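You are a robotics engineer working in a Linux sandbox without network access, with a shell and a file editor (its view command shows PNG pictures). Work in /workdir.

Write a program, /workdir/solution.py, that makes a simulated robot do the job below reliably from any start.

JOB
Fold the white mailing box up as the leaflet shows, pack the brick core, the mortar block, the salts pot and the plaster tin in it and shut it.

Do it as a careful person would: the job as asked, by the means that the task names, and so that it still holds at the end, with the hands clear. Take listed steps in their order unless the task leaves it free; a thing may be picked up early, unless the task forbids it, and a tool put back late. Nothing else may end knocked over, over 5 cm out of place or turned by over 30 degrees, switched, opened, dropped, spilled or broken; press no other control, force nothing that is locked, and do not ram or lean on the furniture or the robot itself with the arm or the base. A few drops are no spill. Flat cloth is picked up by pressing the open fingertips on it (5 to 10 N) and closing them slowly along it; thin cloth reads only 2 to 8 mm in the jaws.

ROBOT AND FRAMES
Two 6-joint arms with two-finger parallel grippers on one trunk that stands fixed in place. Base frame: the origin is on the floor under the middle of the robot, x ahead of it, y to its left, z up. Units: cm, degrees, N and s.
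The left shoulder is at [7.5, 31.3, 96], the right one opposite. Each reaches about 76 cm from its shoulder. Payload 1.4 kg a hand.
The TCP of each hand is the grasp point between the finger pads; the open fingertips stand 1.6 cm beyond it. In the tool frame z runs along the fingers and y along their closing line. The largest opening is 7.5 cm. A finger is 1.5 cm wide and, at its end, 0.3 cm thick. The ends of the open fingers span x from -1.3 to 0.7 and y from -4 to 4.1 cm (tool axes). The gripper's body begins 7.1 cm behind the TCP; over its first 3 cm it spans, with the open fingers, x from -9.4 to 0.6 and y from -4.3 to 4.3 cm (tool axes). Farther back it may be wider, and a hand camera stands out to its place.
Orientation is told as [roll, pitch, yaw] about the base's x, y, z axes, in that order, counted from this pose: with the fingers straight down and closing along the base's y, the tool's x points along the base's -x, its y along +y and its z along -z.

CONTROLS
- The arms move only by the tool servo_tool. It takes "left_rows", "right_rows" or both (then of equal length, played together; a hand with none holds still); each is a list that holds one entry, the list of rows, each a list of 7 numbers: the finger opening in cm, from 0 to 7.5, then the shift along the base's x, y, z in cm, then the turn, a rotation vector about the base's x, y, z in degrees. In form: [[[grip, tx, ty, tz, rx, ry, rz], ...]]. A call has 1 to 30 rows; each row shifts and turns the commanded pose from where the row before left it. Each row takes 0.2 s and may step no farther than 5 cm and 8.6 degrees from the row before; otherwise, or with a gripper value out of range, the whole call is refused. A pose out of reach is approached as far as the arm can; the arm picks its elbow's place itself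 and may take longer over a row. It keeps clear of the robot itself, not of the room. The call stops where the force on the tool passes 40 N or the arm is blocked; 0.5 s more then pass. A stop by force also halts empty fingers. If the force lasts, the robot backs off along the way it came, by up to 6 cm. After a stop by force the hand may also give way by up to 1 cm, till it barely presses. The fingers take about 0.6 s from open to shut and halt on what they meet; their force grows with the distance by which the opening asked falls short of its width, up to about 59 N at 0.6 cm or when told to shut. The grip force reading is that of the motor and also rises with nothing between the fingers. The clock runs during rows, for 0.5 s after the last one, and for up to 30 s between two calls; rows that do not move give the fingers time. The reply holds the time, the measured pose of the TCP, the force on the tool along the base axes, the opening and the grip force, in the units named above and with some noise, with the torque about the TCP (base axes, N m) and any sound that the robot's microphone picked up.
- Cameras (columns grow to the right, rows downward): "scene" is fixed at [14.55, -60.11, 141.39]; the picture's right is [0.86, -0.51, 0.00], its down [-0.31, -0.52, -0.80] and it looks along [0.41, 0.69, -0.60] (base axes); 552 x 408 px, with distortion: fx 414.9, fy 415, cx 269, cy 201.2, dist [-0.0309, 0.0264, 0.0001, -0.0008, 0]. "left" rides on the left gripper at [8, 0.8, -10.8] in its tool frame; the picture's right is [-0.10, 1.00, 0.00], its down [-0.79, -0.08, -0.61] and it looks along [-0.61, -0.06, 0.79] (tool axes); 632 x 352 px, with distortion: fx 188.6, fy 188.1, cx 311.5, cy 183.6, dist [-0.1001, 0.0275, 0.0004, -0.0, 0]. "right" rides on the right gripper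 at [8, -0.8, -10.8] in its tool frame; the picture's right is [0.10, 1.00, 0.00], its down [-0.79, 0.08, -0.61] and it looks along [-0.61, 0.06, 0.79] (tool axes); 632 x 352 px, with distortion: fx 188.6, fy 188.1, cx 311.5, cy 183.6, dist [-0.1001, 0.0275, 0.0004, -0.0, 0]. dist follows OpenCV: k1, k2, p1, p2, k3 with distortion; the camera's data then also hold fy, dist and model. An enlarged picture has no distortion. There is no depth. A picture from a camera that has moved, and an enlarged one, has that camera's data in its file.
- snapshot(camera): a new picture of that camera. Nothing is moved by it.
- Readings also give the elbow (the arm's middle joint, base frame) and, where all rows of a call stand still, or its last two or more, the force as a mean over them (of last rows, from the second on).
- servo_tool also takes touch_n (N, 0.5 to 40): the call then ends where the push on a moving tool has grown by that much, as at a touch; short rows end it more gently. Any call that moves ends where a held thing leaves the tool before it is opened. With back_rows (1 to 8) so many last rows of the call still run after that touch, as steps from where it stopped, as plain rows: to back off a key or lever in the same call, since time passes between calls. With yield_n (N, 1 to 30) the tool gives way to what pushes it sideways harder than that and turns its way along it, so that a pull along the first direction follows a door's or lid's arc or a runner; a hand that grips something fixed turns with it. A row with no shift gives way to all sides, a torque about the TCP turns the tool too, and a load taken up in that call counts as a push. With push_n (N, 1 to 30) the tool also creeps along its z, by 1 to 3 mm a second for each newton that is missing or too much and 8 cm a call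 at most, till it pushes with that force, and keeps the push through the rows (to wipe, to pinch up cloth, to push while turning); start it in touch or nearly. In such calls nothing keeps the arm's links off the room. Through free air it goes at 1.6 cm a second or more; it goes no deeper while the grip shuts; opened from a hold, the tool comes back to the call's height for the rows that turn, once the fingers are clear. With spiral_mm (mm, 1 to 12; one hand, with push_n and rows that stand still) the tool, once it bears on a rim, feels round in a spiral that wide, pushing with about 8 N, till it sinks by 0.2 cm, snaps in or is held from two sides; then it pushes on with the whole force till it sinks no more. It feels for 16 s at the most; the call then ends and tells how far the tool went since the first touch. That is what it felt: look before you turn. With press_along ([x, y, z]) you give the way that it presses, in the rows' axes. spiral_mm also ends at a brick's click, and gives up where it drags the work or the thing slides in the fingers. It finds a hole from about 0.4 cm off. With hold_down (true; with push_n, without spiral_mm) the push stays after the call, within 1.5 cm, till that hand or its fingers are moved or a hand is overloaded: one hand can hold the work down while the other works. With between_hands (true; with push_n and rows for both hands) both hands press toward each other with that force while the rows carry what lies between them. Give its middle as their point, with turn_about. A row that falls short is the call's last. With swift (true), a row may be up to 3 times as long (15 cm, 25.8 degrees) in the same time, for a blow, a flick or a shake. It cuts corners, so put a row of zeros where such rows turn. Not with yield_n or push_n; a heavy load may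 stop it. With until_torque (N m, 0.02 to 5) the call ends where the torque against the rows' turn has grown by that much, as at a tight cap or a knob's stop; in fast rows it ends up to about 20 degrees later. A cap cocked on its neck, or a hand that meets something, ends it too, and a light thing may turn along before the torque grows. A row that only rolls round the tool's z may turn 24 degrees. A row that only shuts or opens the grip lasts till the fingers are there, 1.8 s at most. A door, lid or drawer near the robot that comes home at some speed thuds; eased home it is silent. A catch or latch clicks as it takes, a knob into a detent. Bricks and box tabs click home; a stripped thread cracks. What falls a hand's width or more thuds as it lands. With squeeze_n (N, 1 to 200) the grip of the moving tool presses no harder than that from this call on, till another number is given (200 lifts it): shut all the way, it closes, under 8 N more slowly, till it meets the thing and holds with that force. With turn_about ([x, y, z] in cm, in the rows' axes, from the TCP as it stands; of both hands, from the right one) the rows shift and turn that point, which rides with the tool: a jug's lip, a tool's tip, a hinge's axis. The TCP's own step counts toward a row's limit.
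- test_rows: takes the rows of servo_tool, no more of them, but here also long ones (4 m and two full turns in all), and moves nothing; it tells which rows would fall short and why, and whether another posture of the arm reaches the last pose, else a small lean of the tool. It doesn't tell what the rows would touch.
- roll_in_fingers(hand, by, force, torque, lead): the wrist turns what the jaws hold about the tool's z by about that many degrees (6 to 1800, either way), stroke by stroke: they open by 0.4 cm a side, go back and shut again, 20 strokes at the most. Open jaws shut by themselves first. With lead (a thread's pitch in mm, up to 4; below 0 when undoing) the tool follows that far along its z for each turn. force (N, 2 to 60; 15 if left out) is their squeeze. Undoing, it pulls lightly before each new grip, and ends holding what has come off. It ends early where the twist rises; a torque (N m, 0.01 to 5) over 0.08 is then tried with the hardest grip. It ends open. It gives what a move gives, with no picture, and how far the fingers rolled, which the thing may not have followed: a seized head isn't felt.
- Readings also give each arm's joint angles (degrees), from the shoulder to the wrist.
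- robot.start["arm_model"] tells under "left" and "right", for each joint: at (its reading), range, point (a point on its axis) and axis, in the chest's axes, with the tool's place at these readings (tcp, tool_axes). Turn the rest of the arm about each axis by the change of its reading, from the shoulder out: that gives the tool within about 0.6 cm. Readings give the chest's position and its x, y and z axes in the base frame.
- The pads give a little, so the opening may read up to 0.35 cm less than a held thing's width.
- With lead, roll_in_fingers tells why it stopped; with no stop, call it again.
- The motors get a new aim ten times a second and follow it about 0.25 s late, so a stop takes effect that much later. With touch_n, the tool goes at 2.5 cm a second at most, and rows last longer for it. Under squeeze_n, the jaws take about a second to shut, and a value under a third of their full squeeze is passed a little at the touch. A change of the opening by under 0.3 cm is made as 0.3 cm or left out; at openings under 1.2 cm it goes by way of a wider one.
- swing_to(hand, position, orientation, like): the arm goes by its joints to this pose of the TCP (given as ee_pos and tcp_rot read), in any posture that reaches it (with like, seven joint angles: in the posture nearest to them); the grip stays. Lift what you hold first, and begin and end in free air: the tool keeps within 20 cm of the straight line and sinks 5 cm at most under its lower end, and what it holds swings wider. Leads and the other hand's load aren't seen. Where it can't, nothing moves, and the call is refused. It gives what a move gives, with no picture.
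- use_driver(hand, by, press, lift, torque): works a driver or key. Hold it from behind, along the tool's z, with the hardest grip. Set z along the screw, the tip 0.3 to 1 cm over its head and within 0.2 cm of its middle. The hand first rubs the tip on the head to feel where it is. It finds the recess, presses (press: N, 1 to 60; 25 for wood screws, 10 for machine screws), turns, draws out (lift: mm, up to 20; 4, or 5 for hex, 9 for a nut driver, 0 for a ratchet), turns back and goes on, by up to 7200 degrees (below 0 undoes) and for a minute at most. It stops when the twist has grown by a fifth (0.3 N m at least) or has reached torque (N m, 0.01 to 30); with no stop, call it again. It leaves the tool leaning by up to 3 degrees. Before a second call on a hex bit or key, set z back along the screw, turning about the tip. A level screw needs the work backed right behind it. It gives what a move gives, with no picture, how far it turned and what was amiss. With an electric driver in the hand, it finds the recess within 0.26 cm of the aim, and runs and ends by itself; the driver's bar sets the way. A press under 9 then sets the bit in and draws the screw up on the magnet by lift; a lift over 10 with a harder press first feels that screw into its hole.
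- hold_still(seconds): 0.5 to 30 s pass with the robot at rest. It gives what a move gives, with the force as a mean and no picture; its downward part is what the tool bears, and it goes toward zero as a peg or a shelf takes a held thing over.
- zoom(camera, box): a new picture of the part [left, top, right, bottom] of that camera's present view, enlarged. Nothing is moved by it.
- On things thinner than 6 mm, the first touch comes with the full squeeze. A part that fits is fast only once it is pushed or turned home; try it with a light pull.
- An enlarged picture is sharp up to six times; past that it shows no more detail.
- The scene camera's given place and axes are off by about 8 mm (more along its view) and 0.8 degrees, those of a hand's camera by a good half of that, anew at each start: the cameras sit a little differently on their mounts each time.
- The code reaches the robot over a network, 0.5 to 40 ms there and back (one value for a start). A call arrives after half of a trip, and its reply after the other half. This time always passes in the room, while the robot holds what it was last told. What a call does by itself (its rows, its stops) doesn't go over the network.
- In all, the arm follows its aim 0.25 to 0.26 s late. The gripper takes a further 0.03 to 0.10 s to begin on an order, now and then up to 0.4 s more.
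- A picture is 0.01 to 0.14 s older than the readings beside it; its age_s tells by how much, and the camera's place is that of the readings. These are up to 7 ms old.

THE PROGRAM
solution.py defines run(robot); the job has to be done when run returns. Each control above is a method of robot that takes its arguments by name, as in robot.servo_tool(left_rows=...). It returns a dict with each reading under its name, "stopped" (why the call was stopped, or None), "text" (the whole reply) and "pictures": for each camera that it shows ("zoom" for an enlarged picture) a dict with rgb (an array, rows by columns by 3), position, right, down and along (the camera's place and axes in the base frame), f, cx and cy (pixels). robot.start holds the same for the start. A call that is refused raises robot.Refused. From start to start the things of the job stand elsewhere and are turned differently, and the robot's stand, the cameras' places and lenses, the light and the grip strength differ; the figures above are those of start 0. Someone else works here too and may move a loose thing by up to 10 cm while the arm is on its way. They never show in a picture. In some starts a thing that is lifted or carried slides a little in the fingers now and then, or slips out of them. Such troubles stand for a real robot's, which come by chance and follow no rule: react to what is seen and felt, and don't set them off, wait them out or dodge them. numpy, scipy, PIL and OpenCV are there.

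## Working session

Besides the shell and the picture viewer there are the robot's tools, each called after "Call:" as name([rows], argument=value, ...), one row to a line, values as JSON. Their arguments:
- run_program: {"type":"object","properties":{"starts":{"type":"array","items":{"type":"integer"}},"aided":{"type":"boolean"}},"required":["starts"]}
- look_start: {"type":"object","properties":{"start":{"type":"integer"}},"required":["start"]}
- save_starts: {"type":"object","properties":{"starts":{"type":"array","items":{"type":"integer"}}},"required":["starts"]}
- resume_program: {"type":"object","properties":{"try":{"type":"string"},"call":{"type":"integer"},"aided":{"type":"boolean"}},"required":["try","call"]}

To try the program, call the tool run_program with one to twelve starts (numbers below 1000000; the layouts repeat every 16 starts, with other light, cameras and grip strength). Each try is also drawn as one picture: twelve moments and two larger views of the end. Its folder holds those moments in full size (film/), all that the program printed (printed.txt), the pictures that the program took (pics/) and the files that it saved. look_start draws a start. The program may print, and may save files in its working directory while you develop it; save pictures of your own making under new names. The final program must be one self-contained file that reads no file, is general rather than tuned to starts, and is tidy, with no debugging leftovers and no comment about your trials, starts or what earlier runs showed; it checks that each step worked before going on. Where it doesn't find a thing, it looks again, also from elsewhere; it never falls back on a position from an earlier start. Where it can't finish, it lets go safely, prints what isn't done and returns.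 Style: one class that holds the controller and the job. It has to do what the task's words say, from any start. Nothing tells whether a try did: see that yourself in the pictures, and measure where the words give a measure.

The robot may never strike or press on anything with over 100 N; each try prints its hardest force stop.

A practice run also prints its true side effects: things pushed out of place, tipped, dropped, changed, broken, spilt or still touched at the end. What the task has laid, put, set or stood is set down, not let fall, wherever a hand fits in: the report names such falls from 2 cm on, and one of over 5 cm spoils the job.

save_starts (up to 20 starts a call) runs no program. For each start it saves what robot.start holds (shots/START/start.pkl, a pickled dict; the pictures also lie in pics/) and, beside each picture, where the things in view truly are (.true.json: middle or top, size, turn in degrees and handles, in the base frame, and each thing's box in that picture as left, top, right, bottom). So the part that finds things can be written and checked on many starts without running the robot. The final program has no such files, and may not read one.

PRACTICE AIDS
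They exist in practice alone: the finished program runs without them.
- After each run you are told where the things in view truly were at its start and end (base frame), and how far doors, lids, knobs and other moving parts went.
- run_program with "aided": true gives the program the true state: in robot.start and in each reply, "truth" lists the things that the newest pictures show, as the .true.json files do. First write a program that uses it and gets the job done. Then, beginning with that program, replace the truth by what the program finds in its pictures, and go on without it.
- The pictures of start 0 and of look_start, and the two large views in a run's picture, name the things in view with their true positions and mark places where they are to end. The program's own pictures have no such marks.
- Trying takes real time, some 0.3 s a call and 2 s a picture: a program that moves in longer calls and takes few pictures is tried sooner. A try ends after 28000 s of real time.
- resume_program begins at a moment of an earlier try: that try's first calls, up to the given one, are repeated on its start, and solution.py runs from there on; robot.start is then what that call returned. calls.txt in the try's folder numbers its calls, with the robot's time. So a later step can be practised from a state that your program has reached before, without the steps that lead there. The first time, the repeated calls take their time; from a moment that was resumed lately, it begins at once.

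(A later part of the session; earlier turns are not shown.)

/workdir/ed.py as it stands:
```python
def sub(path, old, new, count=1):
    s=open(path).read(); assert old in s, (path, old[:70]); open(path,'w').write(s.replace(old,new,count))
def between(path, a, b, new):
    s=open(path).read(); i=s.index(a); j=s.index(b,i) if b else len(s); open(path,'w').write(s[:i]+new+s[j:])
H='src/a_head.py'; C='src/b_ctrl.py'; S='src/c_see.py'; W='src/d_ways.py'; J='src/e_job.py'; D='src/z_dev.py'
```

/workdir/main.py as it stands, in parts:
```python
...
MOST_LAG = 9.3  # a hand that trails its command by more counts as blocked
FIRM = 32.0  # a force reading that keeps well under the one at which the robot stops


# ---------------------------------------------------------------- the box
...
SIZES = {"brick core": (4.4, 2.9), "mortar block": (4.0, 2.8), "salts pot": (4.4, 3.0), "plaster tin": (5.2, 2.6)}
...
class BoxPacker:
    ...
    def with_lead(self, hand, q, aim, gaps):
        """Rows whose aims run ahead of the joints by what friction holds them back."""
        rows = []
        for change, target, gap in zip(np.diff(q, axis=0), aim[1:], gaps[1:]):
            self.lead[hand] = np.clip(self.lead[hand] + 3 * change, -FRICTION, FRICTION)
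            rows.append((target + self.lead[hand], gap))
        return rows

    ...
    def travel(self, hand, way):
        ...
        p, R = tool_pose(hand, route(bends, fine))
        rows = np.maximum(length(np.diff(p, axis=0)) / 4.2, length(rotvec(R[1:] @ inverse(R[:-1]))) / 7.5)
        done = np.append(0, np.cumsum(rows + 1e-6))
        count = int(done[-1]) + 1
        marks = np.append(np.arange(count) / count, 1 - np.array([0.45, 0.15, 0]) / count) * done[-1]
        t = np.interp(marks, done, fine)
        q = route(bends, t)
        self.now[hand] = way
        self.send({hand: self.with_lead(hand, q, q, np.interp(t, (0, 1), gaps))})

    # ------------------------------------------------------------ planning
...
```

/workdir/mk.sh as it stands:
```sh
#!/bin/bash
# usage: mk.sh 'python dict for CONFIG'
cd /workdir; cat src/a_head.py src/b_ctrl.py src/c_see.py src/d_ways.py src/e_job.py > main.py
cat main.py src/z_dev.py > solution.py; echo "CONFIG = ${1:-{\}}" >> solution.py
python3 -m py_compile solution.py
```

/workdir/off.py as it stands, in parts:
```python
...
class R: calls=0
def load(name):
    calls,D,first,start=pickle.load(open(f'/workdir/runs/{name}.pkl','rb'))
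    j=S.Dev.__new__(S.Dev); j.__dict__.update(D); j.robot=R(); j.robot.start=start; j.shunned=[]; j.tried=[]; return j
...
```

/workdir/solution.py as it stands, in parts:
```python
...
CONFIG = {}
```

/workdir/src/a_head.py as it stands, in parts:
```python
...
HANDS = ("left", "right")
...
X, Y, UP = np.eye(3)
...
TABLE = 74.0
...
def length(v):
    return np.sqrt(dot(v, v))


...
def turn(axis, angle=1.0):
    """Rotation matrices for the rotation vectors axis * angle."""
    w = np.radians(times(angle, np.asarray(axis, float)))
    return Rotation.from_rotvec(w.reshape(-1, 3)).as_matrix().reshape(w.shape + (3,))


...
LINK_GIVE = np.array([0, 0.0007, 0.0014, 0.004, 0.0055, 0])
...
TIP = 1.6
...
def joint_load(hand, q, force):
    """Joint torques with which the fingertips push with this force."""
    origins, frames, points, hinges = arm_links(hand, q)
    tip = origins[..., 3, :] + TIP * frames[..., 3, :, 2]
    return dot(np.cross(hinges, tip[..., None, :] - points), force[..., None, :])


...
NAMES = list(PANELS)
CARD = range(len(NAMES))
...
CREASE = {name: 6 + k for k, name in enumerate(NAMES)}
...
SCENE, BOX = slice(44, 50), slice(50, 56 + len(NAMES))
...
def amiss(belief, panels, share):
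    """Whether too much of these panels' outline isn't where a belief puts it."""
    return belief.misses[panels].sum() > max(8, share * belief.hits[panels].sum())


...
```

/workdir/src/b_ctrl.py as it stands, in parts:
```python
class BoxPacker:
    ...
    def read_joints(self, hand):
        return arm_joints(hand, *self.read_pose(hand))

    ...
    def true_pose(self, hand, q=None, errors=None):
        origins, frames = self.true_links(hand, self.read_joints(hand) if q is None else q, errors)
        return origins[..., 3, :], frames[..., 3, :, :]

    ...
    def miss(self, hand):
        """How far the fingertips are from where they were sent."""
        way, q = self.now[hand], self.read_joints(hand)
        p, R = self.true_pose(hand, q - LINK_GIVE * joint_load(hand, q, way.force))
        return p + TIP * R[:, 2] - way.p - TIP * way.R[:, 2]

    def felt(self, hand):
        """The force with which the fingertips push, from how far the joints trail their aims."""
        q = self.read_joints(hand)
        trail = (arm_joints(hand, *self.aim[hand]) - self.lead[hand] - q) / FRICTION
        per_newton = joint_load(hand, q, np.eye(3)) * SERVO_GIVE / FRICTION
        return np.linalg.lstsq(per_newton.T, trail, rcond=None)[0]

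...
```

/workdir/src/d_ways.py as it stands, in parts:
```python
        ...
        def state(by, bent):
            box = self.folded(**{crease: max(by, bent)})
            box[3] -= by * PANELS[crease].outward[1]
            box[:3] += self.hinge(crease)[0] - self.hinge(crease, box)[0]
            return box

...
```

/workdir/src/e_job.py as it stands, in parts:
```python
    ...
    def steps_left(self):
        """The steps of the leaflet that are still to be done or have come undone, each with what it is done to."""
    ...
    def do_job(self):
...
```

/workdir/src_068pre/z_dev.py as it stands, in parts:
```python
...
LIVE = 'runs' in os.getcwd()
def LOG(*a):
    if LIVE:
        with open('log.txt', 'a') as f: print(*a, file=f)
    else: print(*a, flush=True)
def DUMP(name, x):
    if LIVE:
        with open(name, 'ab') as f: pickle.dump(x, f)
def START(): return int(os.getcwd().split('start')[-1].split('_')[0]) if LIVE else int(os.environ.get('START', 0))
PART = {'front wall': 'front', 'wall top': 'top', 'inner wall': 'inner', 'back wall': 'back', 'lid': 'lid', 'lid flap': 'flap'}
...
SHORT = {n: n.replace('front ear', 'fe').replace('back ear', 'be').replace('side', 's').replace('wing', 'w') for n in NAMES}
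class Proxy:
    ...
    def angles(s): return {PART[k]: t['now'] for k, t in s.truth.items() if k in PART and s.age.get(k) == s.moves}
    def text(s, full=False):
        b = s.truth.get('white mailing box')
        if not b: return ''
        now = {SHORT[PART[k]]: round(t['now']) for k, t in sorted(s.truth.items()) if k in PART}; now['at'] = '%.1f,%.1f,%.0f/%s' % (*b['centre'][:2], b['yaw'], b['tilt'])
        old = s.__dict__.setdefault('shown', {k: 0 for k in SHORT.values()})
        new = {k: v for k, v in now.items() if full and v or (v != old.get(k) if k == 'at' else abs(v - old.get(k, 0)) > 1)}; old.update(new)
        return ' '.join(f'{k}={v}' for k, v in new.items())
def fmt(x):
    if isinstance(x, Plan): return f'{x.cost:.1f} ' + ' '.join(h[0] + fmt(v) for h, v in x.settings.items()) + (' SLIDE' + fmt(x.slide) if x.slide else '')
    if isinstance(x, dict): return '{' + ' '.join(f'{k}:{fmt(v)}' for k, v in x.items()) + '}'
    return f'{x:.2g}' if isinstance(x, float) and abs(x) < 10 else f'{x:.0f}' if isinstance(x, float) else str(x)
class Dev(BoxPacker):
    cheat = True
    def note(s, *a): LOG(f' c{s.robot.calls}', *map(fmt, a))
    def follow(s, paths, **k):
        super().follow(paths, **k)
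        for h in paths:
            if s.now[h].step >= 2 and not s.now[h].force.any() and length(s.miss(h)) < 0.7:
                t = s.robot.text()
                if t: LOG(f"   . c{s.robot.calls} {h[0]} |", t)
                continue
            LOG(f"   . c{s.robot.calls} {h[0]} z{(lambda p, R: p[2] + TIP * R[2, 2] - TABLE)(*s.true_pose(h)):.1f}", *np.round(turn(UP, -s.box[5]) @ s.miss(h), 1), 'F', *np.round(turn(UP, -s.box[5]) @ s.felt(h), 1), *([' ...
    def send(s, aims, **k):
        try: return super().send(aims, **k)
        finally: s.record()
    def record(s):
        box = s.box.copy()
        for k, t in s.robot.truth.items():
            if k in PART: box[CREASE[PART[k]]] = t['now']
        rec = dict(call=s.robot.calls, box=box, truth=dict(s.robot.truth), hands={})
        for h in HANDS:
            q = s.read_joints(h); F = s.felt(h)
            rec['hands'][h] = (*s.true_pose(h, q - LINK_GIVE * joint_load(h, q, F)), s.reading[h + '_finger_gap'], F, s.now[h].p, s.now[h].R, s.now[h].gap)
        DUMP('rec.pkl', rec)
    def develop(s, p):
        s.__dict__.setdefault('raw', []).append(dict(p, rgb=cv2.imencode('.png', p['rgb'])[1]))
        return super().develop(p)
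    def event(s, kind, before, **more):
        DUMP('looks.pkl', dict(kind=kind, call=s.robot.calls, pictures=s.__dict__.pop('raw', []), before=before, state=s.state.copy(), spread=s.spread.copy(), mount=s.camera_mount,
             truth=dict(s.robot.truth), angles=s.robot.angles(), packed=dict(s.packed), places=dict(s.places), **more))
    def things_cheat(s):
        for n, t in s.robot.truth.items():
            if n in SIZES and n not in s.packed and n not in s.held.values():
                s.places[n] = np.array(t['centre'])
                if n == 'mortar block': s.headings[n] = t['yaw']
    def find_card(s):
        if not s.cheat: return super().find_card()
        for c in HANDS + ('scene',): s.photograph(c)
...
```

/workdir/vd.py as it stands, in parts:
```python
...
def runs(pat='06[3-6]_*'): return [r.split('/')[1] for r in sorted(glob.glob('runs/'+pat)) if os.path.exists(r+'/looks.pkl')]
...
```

```bash
cd /workdir; cat src/e_job.py
```

```text
    # ------------------------------------------------------------ carrying them out

    def note(self, *a):
        pass

    def park(self, hand):
        """Take the arm aside, and farther if it is the one that stands in front of the scene camera."""
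        side = np.sign(MOUNT[hand][1])
        R = turn(UP, side * (75 if side * self.robot.start["pictures"]["scene"]["position"][1] > 0 else 22))
        place = MOUNT[hand] + R @ (23, 0, 4)
        if length(place - self.now[hand].p) > 0.5:
            self.travel(hand, Way(place, R @ DOWN, self.now[hand].gap))

    def let_go(self):
        for hand in HANDS:
            ways, self.retreat[hand] = self.retreat[hand], []
            if ways:
                with suppress(Setback):
                    self.follow({hand: ways})

    def approach(self, hand, ways):
        """Go to the first of these ways, with the other hand clear of all of them."""
        other = OTHER[hand]
        idle = [self.now[other]._replace(box=way.box, touch=()) for way in ways]
        if not self.retreat[other] and (self.judge(other, idle, 1)[0] > 1.5 or self.crowding(
                self.judge(hand, ways, 1)[1], self.present_balls(other)).max() > 0.5):
            self.park(other)
        self.travel(hand, ways[0])

    @staticmethod
    def ways(plan, hand):
        return plan.roles[hand][0](plan.settings[hand])[0]

    def best_plan(self, works, help=None, may_slide=False):
        plans = [self.choose({hand: work, **({OTHER[hand]: help} if help else {})}, may_slide)
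                 for work in works for hand in HANDS]
        plans.sort(key=lambda plan: plan.cost)
        if plans[0].cost > 6 and not may_slide:
            plans = [self.choose(plan.roles, like=plan, count=800) for plan in plans[:2] if plan.cost < 60] or plans
        return min(plans, key=lambda plan: plan.cost)

    def arrange(self, works, help=None, may_slide=True):
        """Plan a step. Where it is awkward, first slide the box to a better place."""
        plan = self.best_plan(works, help)
        self.note("plan", plan)
        if may_slide and plan.cost > 4.5 and self.handles():
            elsewhere = self.best_plan(works, help, True)
            self.note("else", elsewhere)
            if elsewhere.cost < plan.cost - 1.5:
                self.slide(*elsewhere.slide.values())
                plan = self.choose(elsewhere.roles, like=elsewhere)
                self.note("then", plan)
        if plan.cost > 15:
            raise Setback("the hands can't get there")
        self.tried.append({(hand, name): value for hand, each in plan.settings.items() for name, value in each.items()})
        return plan

    def press(self, holder, ways):
        """Hold the box down till let_go, as hard as the force reading allows."""
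        force = ways[-1].force
        self.follow({holder: ways[1:-1] + [ways[-1]._replace(force=0.6 * force)]})
        spare = FIRM - length(np.array(self.reading[holder + "_wrist_force"]))
        self.follow({holder: [ways[-1]._replace(force=force * min(1, 0.6 + spare / length(force)))]})
        self.retreat[holder] = [ways[1]._replace(step=0.2 if ways[1].gap > 5 else 1), ways[0]]
        self.doubt(0.2, 0.5)

    def team_up(self, works, hold=None, may_slide=True):
        """Have one hand hold the box, if need be, and the other wait over its work. Gives that hand and its ways."""
        plan = self.arrange(works, hold, may_slide)
        hand = next(iter(plan.roles))
        if hold:
            holder = OTHER[hand]
            self.approach(holder, self.ways(plan, holder))
            self.look((holder,))
            self.hold = self.ways(plan, holder)
            self.press(holder, self.hold)
        self.approach(hand, self.ways(plan, hand))
        self.look()
        return hand, self.ways(plan, hand)

    def touch_on(self, hand, ways):
        """All ways begin with a hover, a place close by the work and the first touch."""
        self.follow({hand: ways[1:2]})
        self.settle(hand)
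        self.follow({hand: ways[2:3]})

    def leave(self, hand, ways, dwell=0):
        """A crease that is held for a while springs back less."""
        if dwell:
            self.call("hold_still", seconds=dwell)
        self.follow({hand: ways})
        self.let_go()

    def play(self, hand, ways, *stops, dwell=0):
        """Follow the ways in a few goes."""
        self.touch_on(hand, ways)
        for a, b in zip((3,) + stops, stops + (-2,)):
            self.follow({hand: ways[a:b]})
        self.leave(hand, ways[-2:], dwell)

    def pry(self, hand, ways):
        """Press a fingertip against an edge till it pushes just as meant, then lift without a pause."""
        self.touch_on(hand, ways)
        self.follow({hand: ways[3:4]})
        extra = NONE
        for _ in range(3):
            self.follow({hand: [self.bearable(hand, ways[4]._replace(force=ways[4].force + extra))]})
            wrong = (self.felt(hand) - ways[4].force) * (1, 1, 0)
            if length(wrong) < 0.6:
                break
            extra = np.clip(extra - wrong, -2.5, 2.5)
        self.follow({hand: [way._replace(force=way.force + extra) for way in ways[5:-2]]})
        self.leave(hand, ways[-2:], 8)

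    def bend(self, hand, ways, dwell=0):
        """Follow the ways as hard as it takes."""
        self.touch_on(hand, ways)
        self.push_on({hand: ways[3:-2]})
        self.leave(hand, ways[-2:], dwell)

    def twist(self, hand, ways, peak, dwell):
        """Follow the ways of a pinch, with a pause at one of them."""
        self.touch_on(hand, ways)
        self.held[hand] = "card"
        for way in ways[3:peak + 1]:
            self.follow({hand: [way]})
        if dwell:
            self.call("hold_still", seconds=dwell)
        if ways[peak + 1:-2]:
            self.follow({hand: ways[peak + 1:-2]})
        self.held[hand] = None
        self.leave(hand, ways[-2:])

    def push_on(self, paths):
        """Play the ways one by one, pushing harder where the fingertips fall behind."""
        extra = {hand: NONE for hand in paths}
        stages = [dict(zip(paths, ways)) for ways in zip(*paths.values())]
        while stages:
            stage = stages.pop(0)
            for _ in range(3):
                self.follow({hand: [self.bearable(hand, way._replace(force=way.force + extra[hand]))]
                             for hand, way in stage.items()})
                worst = 0
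                for hand, way in stage.items():
                    short = -self.miss(hand)
                    if dot(short, unit(way.force)) < -0.9 and len(paths) == 1:
                        # The card has given way with a jerk: go on from where that has brought the fingers.
                        tip = way.p + TIP * way.R[:, 2] - short
                        apart = [length(later[hand].p + TIP * later[hand].R[:, 2] - tip) for later in stages]
                        stages = stages[np.argmin(apart):] if stages else []
                        extra[hand] = NONE
                        continue
                    short -= way.loose * np.clip(dot(short, way.loose), -0.3, 0.8)
                    more = 0.85 * extra[hand] + np.clip(short, -1.5, 1.5) * (1.0, 1.0, 3.0)
                    extra[hand] = more * min(1, 1 / (length(more / (5, 5, 16)) + 1e-9))
                    worst = max(worst, length(short * (1, 1, 1.5)))
                if worst < (0.8 if stages else 0.45):
                    break
            if worst > 2.7 or max(length(np.array(self.reading[hand + "_wrist_force"])) for hand in paths) > FIRM:
                for hand in paths:
                    self.withdraw(hand)
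                raise Setback("the card didn't move as it should")

    def withdraw(self, hand):
        """Stop pushing and draw the fingers back."""
        p, R = self.true_pose(hand)
        gap = self.reading[hand + "_finger_gap"]
        gap = min(gap + 2.5, OPEN) if gap > 0.15 else 0.0
        self.follow({hand: [Way(p, R, gap, step=1), Way(p + 7 * unit(UP - R[:, 2]), R, gap, step=1.5)]})

    # ------------------------------------------------------------ the steps

    def views(self):
        """Pictures of the table, one by one: the scene camera's, and then from the hands held over its parts."""
        yield self.photograph("scene")
        for x, y in ((40, 8), (40, 35), (58, 35)):
            for hand in HANDS:
                with suppress(Setback):
                    self.view(hand, vec(x, y * np.sign(MOUNT[hand][1]), TABLE), (18, 26))
                    yield self.photograph(hand)

    def view(self, hand, target, heights):
        self.approach(hand, self.ways(self.choose({hand: self.viewing(hand, target, heights)}, count=120), hand))

    def peer(self, panels, attempt):
        """Hold a hand's camera over some panels and take the other arm out of the way."""
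        middle = edges_of(self.box)[panels[EDGE_OWNER]].mean(0)
        hand = HANDS[(attempt + int(middle[1] > 0)) % 2]
        with suppress(Setback):
            self.park(OTHER[hand])
            self.view(hand, middle, (10, 18))

    def calibrate(self, hand):
        """Look at the flat card from varied postures."""
        ways, wrists = [], []
        for _ in range(6):
            family = self.viewing(hand, self.on_card("base", 0, 4), (8, 16), wrists)
            ways += self.ways(self.choose({hand: family}, count=120), hand)
            wrists.append(arm_joints(hand, *ways[-1][:2])[3:])
        for i in np.argsort([wrist[2] for wrist in wrists]):
            with suppress(Setback):
                self.approach(hand, [ways[i]._replace(gap=0.0)])
                self.look((hand,))

    def find_samples(self, names):
        """Look till these samples are found. Gives those that weren't."""
        for picture in self.views():
            names = [name for name in names if not self.find_sample(picture, name)]
            if not names:
                break
        return names

    def stand_clear(self):
        for hand in HANDS:
            with suppress(Setback):
                self.park(hand)

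    def survey(self):
        self.stand_clear()
        for what, find in (("card", self.find_card), ("leaflet", self.find_leaflet)):
            if not any(find(picture) for picture in self.views()):
                raise Unfinished("the %s can't be found" % what)
        for hand in HANDS:
            self.calibrate(hand)
            self.stand_clear()
        self.find_samples(SIZES)

    def doubled(self):
        """Whether the inner wall is down."""
        return self.angle("top") + self.angle("inner") >= 150

    def handles(self, stages=None):
        """The ways in which the box can be taken hold of as it is now."""
        if self.doubled():
            return [self.handling(stages)]
        return [self.towing(side, stages) for side in ("side+", "side-") if self.angle(side) > 55]

    def slide(self, x, y, angle):
        """Shift and turn the box on the table."""
        goal = self.box[POSE] + (x, y, angle)

        def stages():
            boxes = np.tile(self.box, (5, 1))
            boxes[:, POSE] = np.linspace(self.box[POSE], goal, 5)
            return list(boxes)

        self.twist(*self.team_up(self.handles(stages), may_slide=False), 6, 0)
        self.box[POSE] = goal
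        self.doubt(1.5, 4)
        self.check()

    def raise_side(self, side):
        s = PANELS[side].outward[0]
        us = sorted((s, -5.5 * s))
        if self.angle(side) < 13:
            with self.folding(**{side: 25}):
                self.pry(*self.team_up([self.prying(side)], self.pressing(us, (-3.5, 3.5), 25, (2.5 * s, 0))))
        if self.angle(side) >= 13:
            with self.folding(**{side: 89}, **{ear: -22 for ear in EARS[side]}):
                work = self.pushing(side, (-5, 5), 151, 18, 2.0, 1.3)
                self.bend(*self.team_up([work], self.pressing(us, (-3.5, 3.5), 24)), dwell=12)

    def fold_ear(self, ear):
        side = PANELS[ear].parent
        with self.folding(**{ear: 90, side: self.angle(side) - 2}):
            self.bend(*self.team_up([self.poking(ear, 150)], self.pressing((-6, 6), (-6, 6), 15)), dwell=12)

    def square_side(self, side):
        with self.folding(**{side: 88}):
            self.play(*self.team_up([self.pushing(side, (-5, 5), 95, 18)], self.pressing((-6, 6), (-5, 5), 15)))

    def raise_front(self, front):
        if self.angle(front) < 12:
            with self.folding(front=29):
                self.twist(*self.team_up([self.bowing(side) for side in EARS]), 10, 10)
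        if self.angle(front) >= 9:
            with self.folding(front=52, top=self.angle("top") + 2, inner=self.angle("inner") + 1):
                work = self.pushing(front, (-2, 2), 100, 26, 4.5, 4.5)
                self.bend(*self.team_up([work], self.pressing((-3, 3), (0, 4), 19)), dwell=10)

    def rock(self, hand):
        """Rock the fingers that pinch the double wall inwards, which shears the inner wall down into its slots."""
        pinch = self.now[hand]._replace(force=-9 * UP, step=0.5)
        pivot = pinch.p + 0.5 * UP

        def rocked(angle):
            R = turn(self.hinge("front")[1], -angle)
            return pinch._replace(p=pivot + R @ (pinch.p - pivot), R=R @ pinch.R)

        most = min((10, 17, 24), key=lambda angle: self.judge(hand, [rocked(angle)], 1)[0][0] - angle / 10)
        if self.crowding(self.judge(hand, [rocked(most)], 1)[1], self.present_balls(OTHER[hand])).max() > 0.5:
            self.park(OTHER[hand])
        for angle in (0, most / 2, most):
            if self.clicks < 2 and self.reading[hand + "_finger_gap"] < 1.25:
                self.follow({hand: [rocked(angle)] * 2}, squeeze_n=14)
                self.note("rock", angle, self.reading[hand + "_finger_gap"], self.reading[hand + "_grip_force"])

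    def roll(self, hand, ways):
        """Roll the inner wall over and pinch it. Unless it has clicked home, the box is held down as the fingers leave."""
        self.touch_on(hand, ways)
        self.push_on({hand: ways[3:-3]})
        for _ in range(4):
            self.follow({hand: [ways[-3]._replace(gap=1.9), ways[-3]._replace(gap=0)]})
            self.call("hold_still", seconds=1)
            self.note("gap", self.reading[hand + "_finger_gap"], self.reading[hand + "_grip_force"])
            if self.reading[hand + "_finger_gap"] < 0.95:
                break
        else:
            self.withdraw(hand)
            raise Setback("the inner wall doesn't close")
        if self.clicks < 2:
            self.let_go()
            self.rock(hand)
        if self.clicks < 2:
            self.follow({hand: [ways[-3]._replace(gap=0, force=-3 * UP)]})
            with suppress(Setback):
                self.travel(OTHER[hand], self.hold[0])
                self.press(OTHER[hand], self.hold)
        self.follow({hand: [self.now[hand]._replace(force=NONE, gap=1.5, step=0.3)]}, squeeze_n=200)
        self.leave(hand, ways[-2:])

    def roll_front(self, _):
        with self.folding(front=90, top=75, inner=105):
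            if self.doubled():
                self.play(*self.team_up([self.seating()]))
            else:
                self.roll(*self.team_up([self.rolling()], self.pressing((-3, 3), (2, 5), 19)))

    def raise_back(self, back):
        with self.folding(back=31):
            self.twist(*self.team_up([self.handling(lambda: self.tipped(back, 75), -2 * UP)]), 10, 10)

    def fold_wing(self, wing):
        with self.folding(**{wing: 92, "back": self.angle("back"), "flap": self.angle("flap")}):
            works = [self.winging(wing, raised) for raised in (4, 24)]
            self.twist(*self.team_up(works, self.pressing((-6, 6), (-4.5, -1), 15)), 8, 12)

    def fold_flap(self, flap):
        with self.folding(flap=67, back=self.angle("back")):
            self.twist(*self.team_up([self.flapping(raised) for raised in (-11, 1)], self.clamping()), 8, 10)

    def pick_up(self, name):
        """Go over a sample till it is seen to be where it was thought, and take it."""
        for _ in range(4):
            free = [spot for spot in SPOTS if all(length(spot - other) > 3 for other in self.packed.values())]
            plan = self.arrange([self.carrying(name, spot) for spot in free])
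            hand = next(iter(plan.roles))
            self.approach(hand, self.ways(plan, hand))
            planned = self.places.pop(name)
            if not any(self.find_sample(self.photograph(camera), name, planned, (12, 12))
                       for camera in (hand, OTHER[hand], "scene")):
                raise Setback("the %s isn't there" % name)
            if length(self.places[name] - planned) < 2:
                break
        else:
            raise Setback("the %s keeps moving" % name)
        middle = self.ways(plan, hand)[6].p
        spot = min(free, key=lambda spot: length(self.on_card("base", *spot) - middle))
        self.load = self.choose({hand: self.carrying(name, spot)}, like=plan)
        ways = self.ways(self.load, hand)
        self.travel(hand, ways[0])
        self.settle(hand, 0.25)
        self.follow({hand: ways[1:2]})
        self.settle(hand, 0.25)
        self.follow({hand: ways[2:3]}, squeeze_n=15)
        del self.places[name]
        if abs(self.reading[hand + "_finger_gap"] - SIZES[name][0]) > 1:
            self.follow({hand: ways[1::-1]}, squeeze_n=200)
            raise Setback("the %s isn't in the fingers as it should be" % name)
        self.held[hand] = name
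        self.follow({hand: ways[3:4]})

    def on_floor(self, point):
        """A point's u and v on the floor of the box."""
        return (turn(UP, -self.box[5]) @ (point - self.box[:3]))[:2]

    def pack(self, name):
        if name not in self.held.values():
            if name not in self.places and self.find_samples([name]):
                raise Setback("the %s can't be found" % name)
            if (np.abs(self.on_floor(self.places[name]) - (0, 1)) < (6.6, 3.3)).all():
                self.packed[name] = self.on_floor(self.places.pop(name))
                return
            self.pick_up(name)
        hand = next(iter(self.load.roles))
        self.travel(hand, self.ways(self.load, hand)[4])
        self.doubt(0.5, 2)
        self.look()
        ways = self.ways(self.load, hand)
        self.follow({hand: [way._replace(gap=0) for way in ways[4:7]]})
        still_held, self.held[hand] = self.holds(hand), None
        self.follow({hand: [ways[6]._replace(force=NONE, step=1)]}, squeeze_n=200)
        self.follow({hand: ways[7:]})
        if still_held:
            self.packed[name] = self.on_floor(ways[6].p)
        self.check()

    def close_lid(self, plan):
        hand, other = plan.roles
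        self.approach(other, self.ways(plan, other))
        self.travel(hand, self.ways(plan, hand)[0])
        self.look()
        ways = {each: self.ways(plan, each) for each in HANDS}
        for each in (other, hand):
            self.touch_on(each, ways[each])
        self.push_on({hand: ways[hand][3:12]})
        self.follow({hand: ways[hand][12:15]})
        self.follow({other: ways[other][12:14]})
        self.settle(other)
        self.push_on({each: ways[each][14:-2] for each in HANDS})
        self.leave(hand, ways[hand][-2:], 8)
        self.leave(other, ways[other][-2:])

    def shut(self, _):
        with self.folding(lid=93, back=88, flap=86):
            self.close_lid(self.arrange([self.closing()], self.tucking()))

    # ------------------------------------------------------------ the job

    def steps_left(self):
        """The steps of the leaflet that are still to be done or have come undone, each with what it is done to."""
        def folds(step, names, good, enough):
            """A fold that has once been good, or has been tried twice, only needs to be good enough."""
            self.passed |= {(step, name) for name in names if self.angle(name) >= good or self.tries[step, name] >= 2}
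            return [(step, name) for name in names if self.angle(name) < (enough if (step, name) in self.passed else good)]

        if self.angle("back") + self.angle("lid") > 170:
            return []
        steps = []
        if not self.doubled():
            sides = sorted(EARS, key=lambda side: abs(self.hinge(side)[0][0] - 37))
            steps += folds("raise_side", [side for side in sides if max(map(self.angle, EARS[side])) < 45], 80, 70)
            steps += folds("fold_ear", EARS["side+"] + EARS["side-"], 80, 70)
            steps += folds("square_side", sides, 83, 70)
            steps += folds("raise_front", ["front"], 40, 30)
        if self.clicks < 2 and not (self.doubled() and self.tries["roll_front", "inner"] > 6):
            steps += [("roll_front", "inner")]
        steps += folds("raise_back", ["back"], 22, 15)
        steps += folds("fold_wing", ["wing+", "wing-"], 85, 80)
        steps += folds("fold_flap", ["flap"], 56, 48)
        return steps + [("pack", name) for name in SIZES if name not in self.packed] + [("shut", "lid")]

    def attempt(self, step, name):
        """Try a step in a way that hasn't been tried before."""
        self.tries[step, name] += 1
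        if self.tries[step, name] > 10:
            raise Unfinished("ten tries at a step have failed")
        self.note("try", step, name)
        self.elbow_room *= self.tries[step, name] > 1
        self.tried = self.plans.setdefault((step, name), [])
        self.shunned = list(self.tried)
        try:
            getattr(self, step)(name)
        except Setback as setback:
            self.note("setback", setback)
            self.let_go()
            self.check()

    def give_up(self):
        """Put back a sample that is still in the fingers, and take the hands away."""
        self.let_go()
        for hand in HANDS:
            if self.held[hand] in SIZES:
                ways = self.ways(self.load, hand)
                with suppress(Setback):
                    self.travel(hand, ways[3])
                    self.follow({hand: [ways[2]._replace(step=1)] + ways[1::-1]})
                self.held[hand] = None

    def do_job(self):
        try:
            self.survey()
            while self.steps_left():
                self.attempt(*self.steps_left()[0])
                if not self.steps_left():
                    self.stand_clear()
                    self.check({"lid": 93, "back": 88})
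        except (Unfinished, self.robot.Refused) as reason:
            left = ", ".join("%s (%s)" % (step.replace("_", " "), name) for step, name in self.steps_left())
            print("Stopped, since %s. Not done: %s." % (reason, left))
            self.give_up()
        self.stand_clear()


def run(robot):
    BoxPacker(robot).do_job()
```

```bash
cd /workdir; python3 - <<'EOF'
s = open('src/z_dev.py').read()
a = s.index('def fmt(x):')
new = '''def fmt(x):
    if isinstance(x, Plan): return f'{x.cost:.1f} ' + ' '.join(h[0] + fmt(v) for h, v in x.settings.items()) + (' SLIDE' + fmt(x.slide) if x.slide else '')
    if isinstance(x, dict): return '{' + ' '.join(f'{k}:{fmt(v)}' for k, v in x.items()) + '}'
    return f'{x:.2g}' if isinstance(x, float) and abs(x) < 10 else f'{x:.0f}' if isinstance(x, float) else str(x)
class Done(Exception): pass
class Dev(BoxPacker):
    count = 0
    def note(s, *a):
        if a[0] == 'try': return
        if a[0] == 'seen':
            b, main = a[1:]
            T = s.robot.angles(); box = b.state[BOX]
            names = [n for n, m in zip(NAMES, main) if m and n != 'base'] if not main.all() else []
            wrong = [n for n in T if abs(T[n] - box[CREASE[n]]) > (6 if n not in ('top', 'inner') else 15)]
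            t = s.robot.truth.get('white mailing box')
            pose = ''
            if t and s.robot.age['white mailing box'] == s.robot.moves and abs((box[5] - t['yaw'] + 180) % 360 - 180) > 3: pose = f' YAW OFF {box[5]:.0f}/{t["yaw"]:.0f}'
            LOG(f' c{s.robot.calls} seen {b.hits[main].sum()}-{b.misses[main].sum()} all {b.hits.sum()}-{b.misses.sum()}', *(f'{SHORT[n]}={box[CREASE[n]]:.0f}' for n in names[:3]),
                *(f'WRONG {SHORT[n]}={box[CREASE[n]]:.0f}/{T[n]:.0f}' for n in wrong), pose)
            return
        if a[0] == 'sample':
            t = s.robot.truth.get(a[1])
            a = a[:4] + (f"{a[4]['x']:.1f},{a[4]['y']:.1f},{a[4]['heading']:.0f}",) + ((f"true {t['centre'][0]:.1f},{t['centre'][1]:.1f},{t['yaw']:.0f}",) if t else ())
        LOG(f' c{s.robot.calls}', *map(fmt, a))
    def follow(s, paths, **k):
        super().follow(paths, **k)
        for h in paths:
            if s.now[h].step >= 2 and not s.now[h].force.any() and length(s.miss(h)) < 0.7:
                t = s.robot.text()
                if t: LOG(f"   . c{s.robot.calls} {h[0]} |", t)
                continue
            LOG(f"   . c{s.robot.calls} {h[0]} z{(lambda p, R: p[2] + TIP * R[2, 2] - TABLE)(*s.true_pose(h)):.1f}", *np.round(turn(UP, -s.box[5]) @ s.miss(h), 1), 'F', *np.round(turn(UP, -s.box[5]) @ s.felt(h), 1), *(['g', s.reading[h + '_finger_gap']] if s.now[h].gap or s.held[h] else []), '|', s.robot.text())
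    def send(s, aims, **k):
        try: return super().send(aims, **k)
        finally: s.record()
    def record(s):
        box = s.box.copy()
        for k, t in s.robot.truth.items():
            if k in PART: box[CREASE[PART[k]]] = t['now']
        rec = dict(call=s.robot.calls, box=box, truth=dict(s.robot.truth), hands={})
        for h in HANDS:
            q = s.read_joints(h); F = s.felt(h)
            rec['hands'][h] = (*s.true_pose(h, q - LINK_GIVE * joint_load(h, q, F)), s.reading[h + '_finger_gap'], F, s.now[h].p, s.now[h].R, s.now[h].gap)
        DUMP('rec.pkl', rec)
    def develop(s, p):
        s.__dict__.setdefault('raw', []).append(dict(p, rgb=cv2.imencode('.png', p['rgb'])[1]))
        return super().develop(p)
    def event(s, kind, before, **more):
        DUMP('looks.pkl', dict(kind=kind, call=s.robot.calls, pictures=s.__dict__.pop('raw', []), before=before, state=s.state.copy(), spread=s.spread.copy(), mount=s.camera_mount,
             truth=dict(s.robot.truth), angles=s.robot.angles(), packed=dict(s.packed), places=dict(s.places), leaflet=s.leaflet, nearest=s.nearest, hues=dict(s.table_hue), clicks=s.clicks, **more))
    def interpret(s, pictures, guesses):
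        s.guesses = guesses
        return super().interpret(pictures, guesses)
    def adopt(s, belief):
        before = s.state.copy(), s.spread.copy()
        super().adopt(belief)
        g = s.__dict__.pop('guesses', None)
        if amiss(belief, CARD, 0.6): LOG(f' c{s.robot.calls} POOR FIT {belief.hits.sum()}-{belief.misses.sum()}')
        s.event('look' if g is None else 'check', before, expected=g and g[0], guesses=g, belief=belief[:])
    def find_sample(s, picture, name, *a):
        found = super().find_sample(picture, name, *a)
        if 'raw' in s.__dict__: s.event('things', (s.state.copy(), s.spread.copy()))
        return found
    def mark(s, text):
        LOG(f'== {s.count} {text} call {s.robot.calls} t={s.reading["clock"]:.0f} cpu={time.process_time():.0f}')
    def survey(s):
        if not s.count:
            s.mark('survey'); super().survey(); s.count = 1
    def attempt(s, step, name):
        s.old_truth = s.robot.truth
        if LIVE: pickle.dump((s.robot.calls, {k: v for k, v in s.__dict__.items() if k not in ('robot', 'load', 'raw')}, dict(s.robot.start)), open(f'state{s.count}.pkl', 'wb'))
        if s.count >= CONFIG.get('until', 999) or step == CONFIG.get('before') or s.tries[step, name] >= CONFIG.get('tries', 99): raise Done
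        s.mark(f'{step} {name}' + (f' AGAIN{s.tries[step, name] + 1}' if s.tries[step, name] else ''))
        s.count += 1
        if 'exp' in CONFIG and step == CONFIG['at']:
            G = dict(globals()); exec(open('/workdir/' + CONFIG['exp']).read(), G); G['experiment'](s); raise Done
        super().attempt(step, name)
def run(robot):
    src = CONFIG.get('resume', {}); src = src.get(START()) if isinstance(src, dict) else src
    if src and robot.start.get('clock', 0) > 0.01:
        calls, D, start = pickle.load(open(f'/workdir/runs/{src}.pkl', 'rb'))
        job = Dev.__new__(Dev); job.__dict__.update(D); job.robot = Proxy(robot, calls); job.robot.truth = {**job.old_truth, **job.robot.truth}; job.robot.start = start; job.load = None
    else: job = Dev(Proxy(robot))
    try: job.do_job()
    except Done: LOG('STOPPED BY HARNESS')
    except Exception: LOG(traceback.format_exc()[-700:])
    job.mark('end'); LOG('LEFT', len(job.steps_left()), job.robot.text(True))
'''
open('src/z_dev.py','w').write(s[:a]+new)
EOF
./mk.sh "{}"; cat summ.sh; cat fake.py; cat looks.py | head -60; cat vd.py
```

```text
#!/bin/bash
# summ.sh runs... : brief log
for r in "$@"; do echo "#### $r"; grep -v '^   \.' runs/$r/log.txt | grep -v '^== [0-9]' | sed -E 's/ [lr]\{[^}]*\}//g; s/ c[0-9]+ (plan|else|then)/ \1/; s/ try / /; s/ check [0-9]+\/[0-9]+/ =>/; s/ @ .*//' | tr '\n' ';' | sed -E "s,stopped in row [0-9]+ ,,g; s,\(the readings[^;]*;,,g; s,the commanded pose is now the measured one,,g; s,File .*Unfinished:,UNFINISHED,; s,POSE OFF[^;]*;,OFF;,g" | tr -s ' '; echo; done
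# offline stand-in: kinematics only, no vision
import os; os.environ['OMP_NUM_THREADS']=os.environ['OPENBLAS_NUM_THREADS']='1'
import sys,pickle,numpy as np,importlib.util,time
n=int(sys.argv[1]); os.environ['START']=str(n)
sp=importlib.util.spec_from_file_location('sol','/workdir/solution.py'); S=importlib.util.module_from_spec(sp); sys.modules['sol']=S; sp.loader.exec_module(S)
import vis
class Fake:
    Refused=ValueError
    def __init__(s,n):
        s.start=vis.start(n%16); s.start['truth']=[t for t in vis.truth(n%16).values() if 'now' not in t]; s.t=0
        s.P={h:[np.array(s.start[h+'_ee_pos'],float),S.Rotation.from_euler('xyz',s.start[h+'_tcp_rot'],degrees=True).as_matrix()@S.DOWN,7.5] for h in('left','right')}
    def rep(s):
        d=dict(s.start); d.update(text='',stopped=None,clock=round(s.t,1))
        for h,(p,R,g) in s.P.items(): d[h+'_ee_pos']=list(p); d[h+'_tcp_rot']=list(S.Rotation.from_matrix(R@S.DOWN).as_euler('xyz',degrees=True)); d[h+'_finger_gap']=g if g or getattr(s,'sq',200)>50 else 4.6
        return d
    def servo_tool(s,**k):
        for h in s.P:
            for r in k.get(h+'_rows',[[]])[0]:
                assert np.linalg.norm(r[1:4])<=5 and np.linalg.norm(r[4:])<=8.6
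                s.P[h][0]=s.P[h][0]+r[1:4]; s.P[h][1]=S.turn(r[4:])@s.P[h][1]; s.P[h][2]=r[0]
        s.sq=k.get('squeeze_n',getattr(s,'sq',200)); s.t+=.5+.2*max(len(k.get(h+'_rows',[[]])[0]) for h in s.P); return s.rep()
    def hold_still(s,seconds): s.t+=seconds; return s.rep()
    def snapshot(s,**k): return s.rep()
S.Dev.photograph=lambda s,*a:None
S.Dev.look=lambda s,*a,**k:None
S.Dev.record=lambda s:None
S.Dev.fit=lambda s,p:(s.state,s.spread,np.ones((2,len(S.NAMES))))
S.Dev.settle=lambda s,*a,**k:None
S.Dev.miss=lambda s,h:np.zeros(3)
S.Dev.felt=lambda s,h:s.now[h].force
S.Dev.holds=lambda s,h:True
os.chdir('/tmp'); t=time.time(); S.run(Fake(n)); print('cpu',time.time()-t)
"""vision dataset access"""
import pickle,cv2,numpy as np,sys,os
def events(run,kinds=None):
    with open(f'/workdir/runs/{run}/looks.pkl','rb') as f:
        try:
            while 1:
                e=pickle.load(f)
                if kinds is None or e['kind'] in kinds: yield e
        except EOFError: pass
def dec(p): return dict(p,rgb=cv2.imdecode(p['rgb'],1))
def grid(ims,cols,h=None):
    H=h or max(i.shape[0] for i in ims); ims=[cv2.resize(i,(int(i.shape[1]*H/i.shape[0]),H),interpolation=cv2.INTER_AREA) for i in ims]
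    rows=[np.hstack(ims[i:i+cols]) for i in range(0,len(ims),cols)]; W=max(r.shape[1] for r in rows)
    return np.vstack([np.pad(r,((0,0),(0,W-r.shape[1]),(0,0))) for r in rows])
def show(ims,cols,h=None,name='/tmp/v.png'): cv2.imwrite(name,grid(ims,cols,h)[...,::-1])
"""vision dev helpers"""
import os; os.environ['OMP_NUM_THREADS']=os.environ['OPENBLAS_NUM_THREADS']='1'
from off import S
from looks import *
cv2.setNumThreads(1)
def job_for(e,before=False):
    j=S.BoxPacker.__new__(S.BoxPacker); j.camera_mount=e['mount']; j.state,j.spread=(x.copy() for x in (e['before'] if before else (e['state'],e['spread'])))
    j.places,j.packed,j.headings={},dict(e['packed']),{}; j.held={h:None for h in S.HANDS}; j.random=np.random.default_rng(0); j.clicks=0
    j.leaflet=(np.eye(3),100*S.X); j.table_hue={}; j.nearest=20; return j
def true_angles(e): return {S.PART[k]:t['now'] for k,t in e['truth'].items() if k in S.PART}
def rays_of(j,p,step=2):
    h,w=p['rgb'].shape[:2]; px=np.stack(np.mgrid[:h:step,:w:step][::-1],-1).astype(float)
    K=np.array([[p['f'],0,p['cx']],[0,p.get('fy',p['f']),p['cy']],[0,0,1]])
    xy=cv2.undistortPoints(px.reshape(-1,1,2),K,np.array(p.get('dist',np.zeros(5)),float)).reshape(px.shape)
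    eye,view=j.camera_pose(p); return eye,S.unit(np.dstack([xy,np.ones(px.shape[:2])]))@view.T
def draw(j,p,box=None,col=(255,0,0),im=None):
    im=p['rgb'].copy() if im is None else im; eye,view=j.camera_pose(p); F=S.box_frames(j.box if box is None else box)
    P=S.apply(F[0][S.EDGE_OWNER],S.EDGE_POINTS)+F[1][S.EDGE_OWNER]; vis=S.cast(F,eye,S.unit(P-eye))>S.length(P-eye)-0.5
    for x,y in S.project(p,eye,view,P[vis]):
        if abs(x)<2000 and abs(y)<2000: cv2.circle(im,(int(x*8),int(y*8)),8,col,-1,cv2.LINE_AA,3)
    return im
import glob,time
def runs(pat='06[3-6]_*'): return [r.split('/')[1] for r in sorted(glob.glob('runs/'+pat)) if os.path.exists(r+'/looks.pkl')]
def hues(r):
    H={}
    for e in events(r,('look',)):
        j=job_for(e); j.table_hue=H
        for p in e['pictures']:
            if p['camera'] not in H: j.develop(dec(p))
        if len(H)==3: break
    return H
def leaflet_of(r):
    st=int(r.split('start')[1])%16
    foot={0:(74,4),1:(69,9),2:(61,0),3:(74,2.5),4:(63,-6),5:(76,4),6:(75,4),7:(64.5,16),8:(60,0),9:(65,-4),10:(71,7),11:(69,23),12:(70,0),13:(66,5),14:(73,-7),15:(62,2)}[st]
    return np.eye(3),np.array([foot[0]-2,foot[1],74.])
def prepared(r,e,H,before=True):
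    j=job_for(e,before); j.table_hue=H; j.leaflet=leaflet_of(r); j.nearest=LAY[int(r.split('start')[1])%16]-8
    P={p['camera']:j.develop(dec(p)) for p in e['pictures']}; j.photograph=lambda c,close=False: P[c]; j.P=P
    return j
LAY=[47,43,36,50,39,53,51,39,34,35,47,45,45,40,50,44]
S.BoxPacker.note=lambda s,*a: None
def marked(j,p):
    """green matched, red unmatched"""
    eye,view=j.camera_pose(p); ed=j.outline(p,eye,view,S.box_frames(j.box))
    c=j.contrast(p,eye,view,ed,np.linspace(-1,1,9)*(1.5*ed.size+.15)[:,None],.8*ed.size).max(1)
    im=p['rgb'].copy(); im[np.isnan(p['tint'])]//=2
    for (x,y),ok in zip(S.project(p,eye,view,ed.points),c>.18): cv2.circle(im,(int(x*8),int(y*8)),12,(0,200,0) if ok else (255,0,0),-1,cv2.LINE_AA,3)
    return im
def ev(r,call,kinds=('check','look')):
    for e in events(r,kinds):
        if e['call']==call: return e
```

```bash
cd /workdir; python3 - <<'EOF'
from ed import *
sub('src/z_dev.py', "if src and robot.start.get('clock', 0) > 0.01:", "if src and robot.start.get('clock', 1) > 0.01:")
sub(C, "        self.send({hand: self.with_lead(hand, q, q, np.interp(t, (0, 1), gaps))})\n", "        self.send({hand: self.with_lead(hand, q, q, np.interp(t, (0, 1), gaps))},\n                  squeeze_n=GENTLE if self.held[hand] in SIZES else FULL)\n")
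sub(H, "FIRM = 32.0  # a force reading that keeps well under the one at which the robot stops\n", "FIRM = 32.0  # a force reading that keeps well under the one at which the robot stops\nGENTLE, FULL = 15, 200  # limits to the jaws' squeeze\n")
s = open(J).read().replace('squeeze_n=200', 'squeeze_n=FULL').replace('squeeze_n=15', 'squeeze_n=GENTLE').replace('squeeze_n=14', 'squeeze_n=GENTLE'); open(J, 'w').write(s)
EOF
./mk.sh "{}"; python3 -m pyflakes main.py 2>/dev/null | head; cat > summ.sh <<'EOF'
#!/bin/bash
# summ.sh runs... : brief log
for r in "$@"; do echo "#### $r"; grep -v '^   \.' runs/$r/log.txt | sed -E 's/ [lr]\{[^}]*\}//g; s/ c[0-9]+ (plan|else|then|seen|sample|gap|rock) / \1 /; s/^== ([0-9]+) (.*) call ([0-9]+) t=.*/[\1 \2 c\3]/; s/seen [0-9]+-[0-9]+ all [0-9]+-[0-9]+/=>/; s/raise_|fold_|_front//' | tr '\n' ';' | sed -E "s,stopped in row [0-9]+ ,,g; s,\(the readings[^;]*;,,g; s,the commanded pose is now the measured one,,g; s,\];,],g; s, ;,;,g" | tr -s ' '; echo; done
EOF
```

```text
(no output)
```

Call:
run_program(starts=[80,87], aided=true)

```text
start 80: the program ran to its end; ended at 1368 s after 764 calls; force stops 0; side effects: none; picture: runs/068_start80/film.png
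truly, at the start (base frame, cm): white mailing box middle [47.0, 8.0, 74.1], turned 15.0 degrees; brick core middle [72.1, 39.1, 75.4], turned 20.0 degrees; white mailing box inside top [46.9, 8.2, 74.3], turned 15.0 degrees; mortar block middle [63.8, 52.3, 75.4], turned -166.0 degrees; salts pot middle [64.4, -23.9, 75.5], turned 43.0 degrees; plaster tin middle [45.7, -28.1, 75.3], turned 17.0 degrees; white mailing box left front ear middle [37.2, -5.2, 74.1], turned to -0.0 degrees (shut 90.0, open 0.0); white mailing box left side middle [34.5, 4.7, 74.1], turned to 0.0 degrees (shut 90.0, open 0.0); white mailing box lid flap middle [39.2, 36.8, 74.1], turned to 0.0 degrees (shut 90.0, open 0.0); white mailing box left back ear middle [31.8, 14.6, 74.1], turned to 0.0 degrees (shut 90.0, open 0.0); white mailing box front wall middle [49.7, -2.0, 74.1], turned to -0.0 degrees (shut 90.0, open 0.0); white mailing box left lid wing middle [30.2, 24.9, 74.1], turned to 0.0 degrees (shut 90.0, open 0.0); white mailing box wall top middle [50.5, -5.0, 74.1], turned to -0.0 degrees (shut 90.0, open 0.0); white mailing box inner wall middle [51.3, -7.9, 74.1], turned to -0.0 degrees (shut 90.0, open 0.0); white mailing box lid middle [41.7, 27.7, 74.1], turned to 0.0 degrees (shut 90.0, open 0.0); white mailing box back wall middle [44.2, 18.1, 74.1], turned to -0.0 degrees (shut 90.0, open 0.0)
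truly, at the end (base frame, cm): 
truly, parts that move: white mailing box left front ear turns from 90 (shut) to 0 (open) degrees: -0 at the start, -27.7 to 150.9 on the way, 89.6 at the end; white mailing box left side turns from 90 (shut) to 0 (open) degrees: 0 at the start, 0 to 146.2 on the way, 89.7 at the end; white mailing box lid flap turns from 90 (shut) to 0 (open) degrees: 0 at the start, -10.7 to 111.2 on the way, 85.2 at the end; white mailing box left back ear turns from 90 (shut) to 0 (open) degrees: 0 at the start, -27.7 to 147.4 on the way, 89.7 at the end; white mailing box front wall turns from 90 (shut) to 0 (open) degrees: -0 at the start, -0 to 101.3 on the way, 89.6 at the end; white mailing box left lid wing turns from 90 (shut) to 0 (open) degrees: 0 at the start, 0 to 151.8 on the way, 89.7 at the end; white mailing box wall top turns from 90 (shut) to 0 (open) degrees: -0 at the start, -0 to 96.9 on the way, 81 at the end; white mailing box inner wall turns from 90 (shut) to 0 (open) degrees: -0 at the start, -0 to 108.4 on the way, 98.2 at the end

start 87: the program ran to its end; ended at 1657 s after 965 calls; force stops 1, the hardest at 40 N; side effects: none; picture: runs/068_start87/film.png
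truly, at the start (base frame, cm): white mailing box middle [39.1, 1.2, 74.1], turned -4.0 degrees; brick core middle [49.7, 40.2, 75.4], turned -180.0 degrees; white mailing box inside top [39.1, 1.4, 74.3], turned -4.0 degrees; mortar block middle [50.3, 50.4, 75.4], turned 10.0 degrees; salts pot middle [42.3, -36.2, 75.5], turned -155.0 degrees; plaster tin middle [35.8, -25.7, 75.3], turned 140.0 degrees; white mailing box left front ear middle [25.5, -8.1, 74.1], turned to -0.0 degrees (shut 90.0, open 0.0); white mailing box left side middle [26.2, 2.1, 74.1], turned to 0.0 degrees (shut 90.0, open 0.0); white mailing box left lid wing middle [28.8, 22.6, 74.1], turned to 0.0 degrees (shut 90.0, open 0.0); white mailing box front wall middle [38.3, -9.2, 74.1], turned to -0.0 degrees (shut 90.0, open 0.0); white mailing box wall top middle [38.1, -12.3, 74.1], turned to -0.0 degrees (shut 90.0, open 0.0); white mailing box lid middle [40.5, 21.5, 74.1], turned to 0.0 degrees (shut 90.0, open 0.0); white mailing box inner wall middle [37.9, -15.3, 74.1], turned to -0.0 degrees (shut 90.0, open 0.0); white mailing box lid flap middle [41.2, 30.9, 74.1], turned to 0.0 degrees (shut 90.0, open 0.0); white mailing box left back ear middle [26.9, 12.3, 74.1], turned to 0.0 degrees (shut 90.0, open 0.0); white mailing box back wall middle [39.8, 11.6, 74.1], turned to -0.0 degrees (shut 90.0, open 0.0)
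truly, at the end (base frame, cm): white mailing box middle [42.9, 6.5, 74.1], turned 35.0 degrees; brick core middle [49.7, 40.2, 75.4], turned -180.0 degrees; white mailing box inside top [42.8, 6.7, 74.3], turned 35.0 degrees; mortar block middle [50.3, 50.4, 75.4], turned 10.0 degrees; salts pot middle [42.3, -36.2, 75.5], turned -155.0 degrees; plaster tin middle [35.8, -25.7, 75.3], turned 140.0 degrees; white mailing box lid flap middle [25.7, 30.8, 74.2], turned to 1.3 degrees (shut 90.0, open 0.0); white mailing box left front ear middle [40.3, -4.2, 77.7], turned to 91.6 degrees (shut 90.0, open 0.0); white mailing box lid middle [31.2, 23.1, 74.1], turned to 0.0 degrees (shut 90.0, open 0.0); white mailing box right lid wing middle [40.6, 30.2, 74.2], turned to 1.0 degrees (shut 90.0, open 0.0)
truly, parts that move: white mailing box left front ear turns from 90 (shut) to 0 (open) degrees: -0 at the start, -25.6 to 146.4 on the way, 91.6 at the end; white mailing box left side turns from 90 (shut) to 0 (open) degrees: 0 at the start, 0 to 145.5 on the way, 70.7 at the end; white mailing box left lid wing turns from 90 (shut) to 0 (open) degrees: 0 at the start, 0 to 0 on the way, 0 at the end; white mailing box front wall turns from 90 (shut) to 0 (open) degrees: -0 at the start, -0 to 96.4 on the way, 38.2 at the end; white mailing box wall top turns from 90 (shut) to 0 (open) degrees: -0 at the start, -0 to 60.2 on the way, 38.9 at the end; white mailing box lid turns from 90 (shut) to 0 (open) degrees: 0 at the start, -0.1 to 0.1 on the way, 0 at the end; white mailing box inner wall turns from 90 (shut) to 0 (open) degrees: -0 at the start, -0 to 154.8 on the way, 133.8 at the end; white mailing box lid flap turns from 90 (shut) to 0 (open) degrees: 0 at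 the start, 0 to 1.3 on the way, 1.3 at the end
Stopped, since ten tries at a step have failed. Not done: raise back (back), fold wing (wing+), fold wing (wing-), fold flap (flap), pack (brick core), pack (mortar block), pack (salts pot), pack (plaster tin), shut (lid).
```

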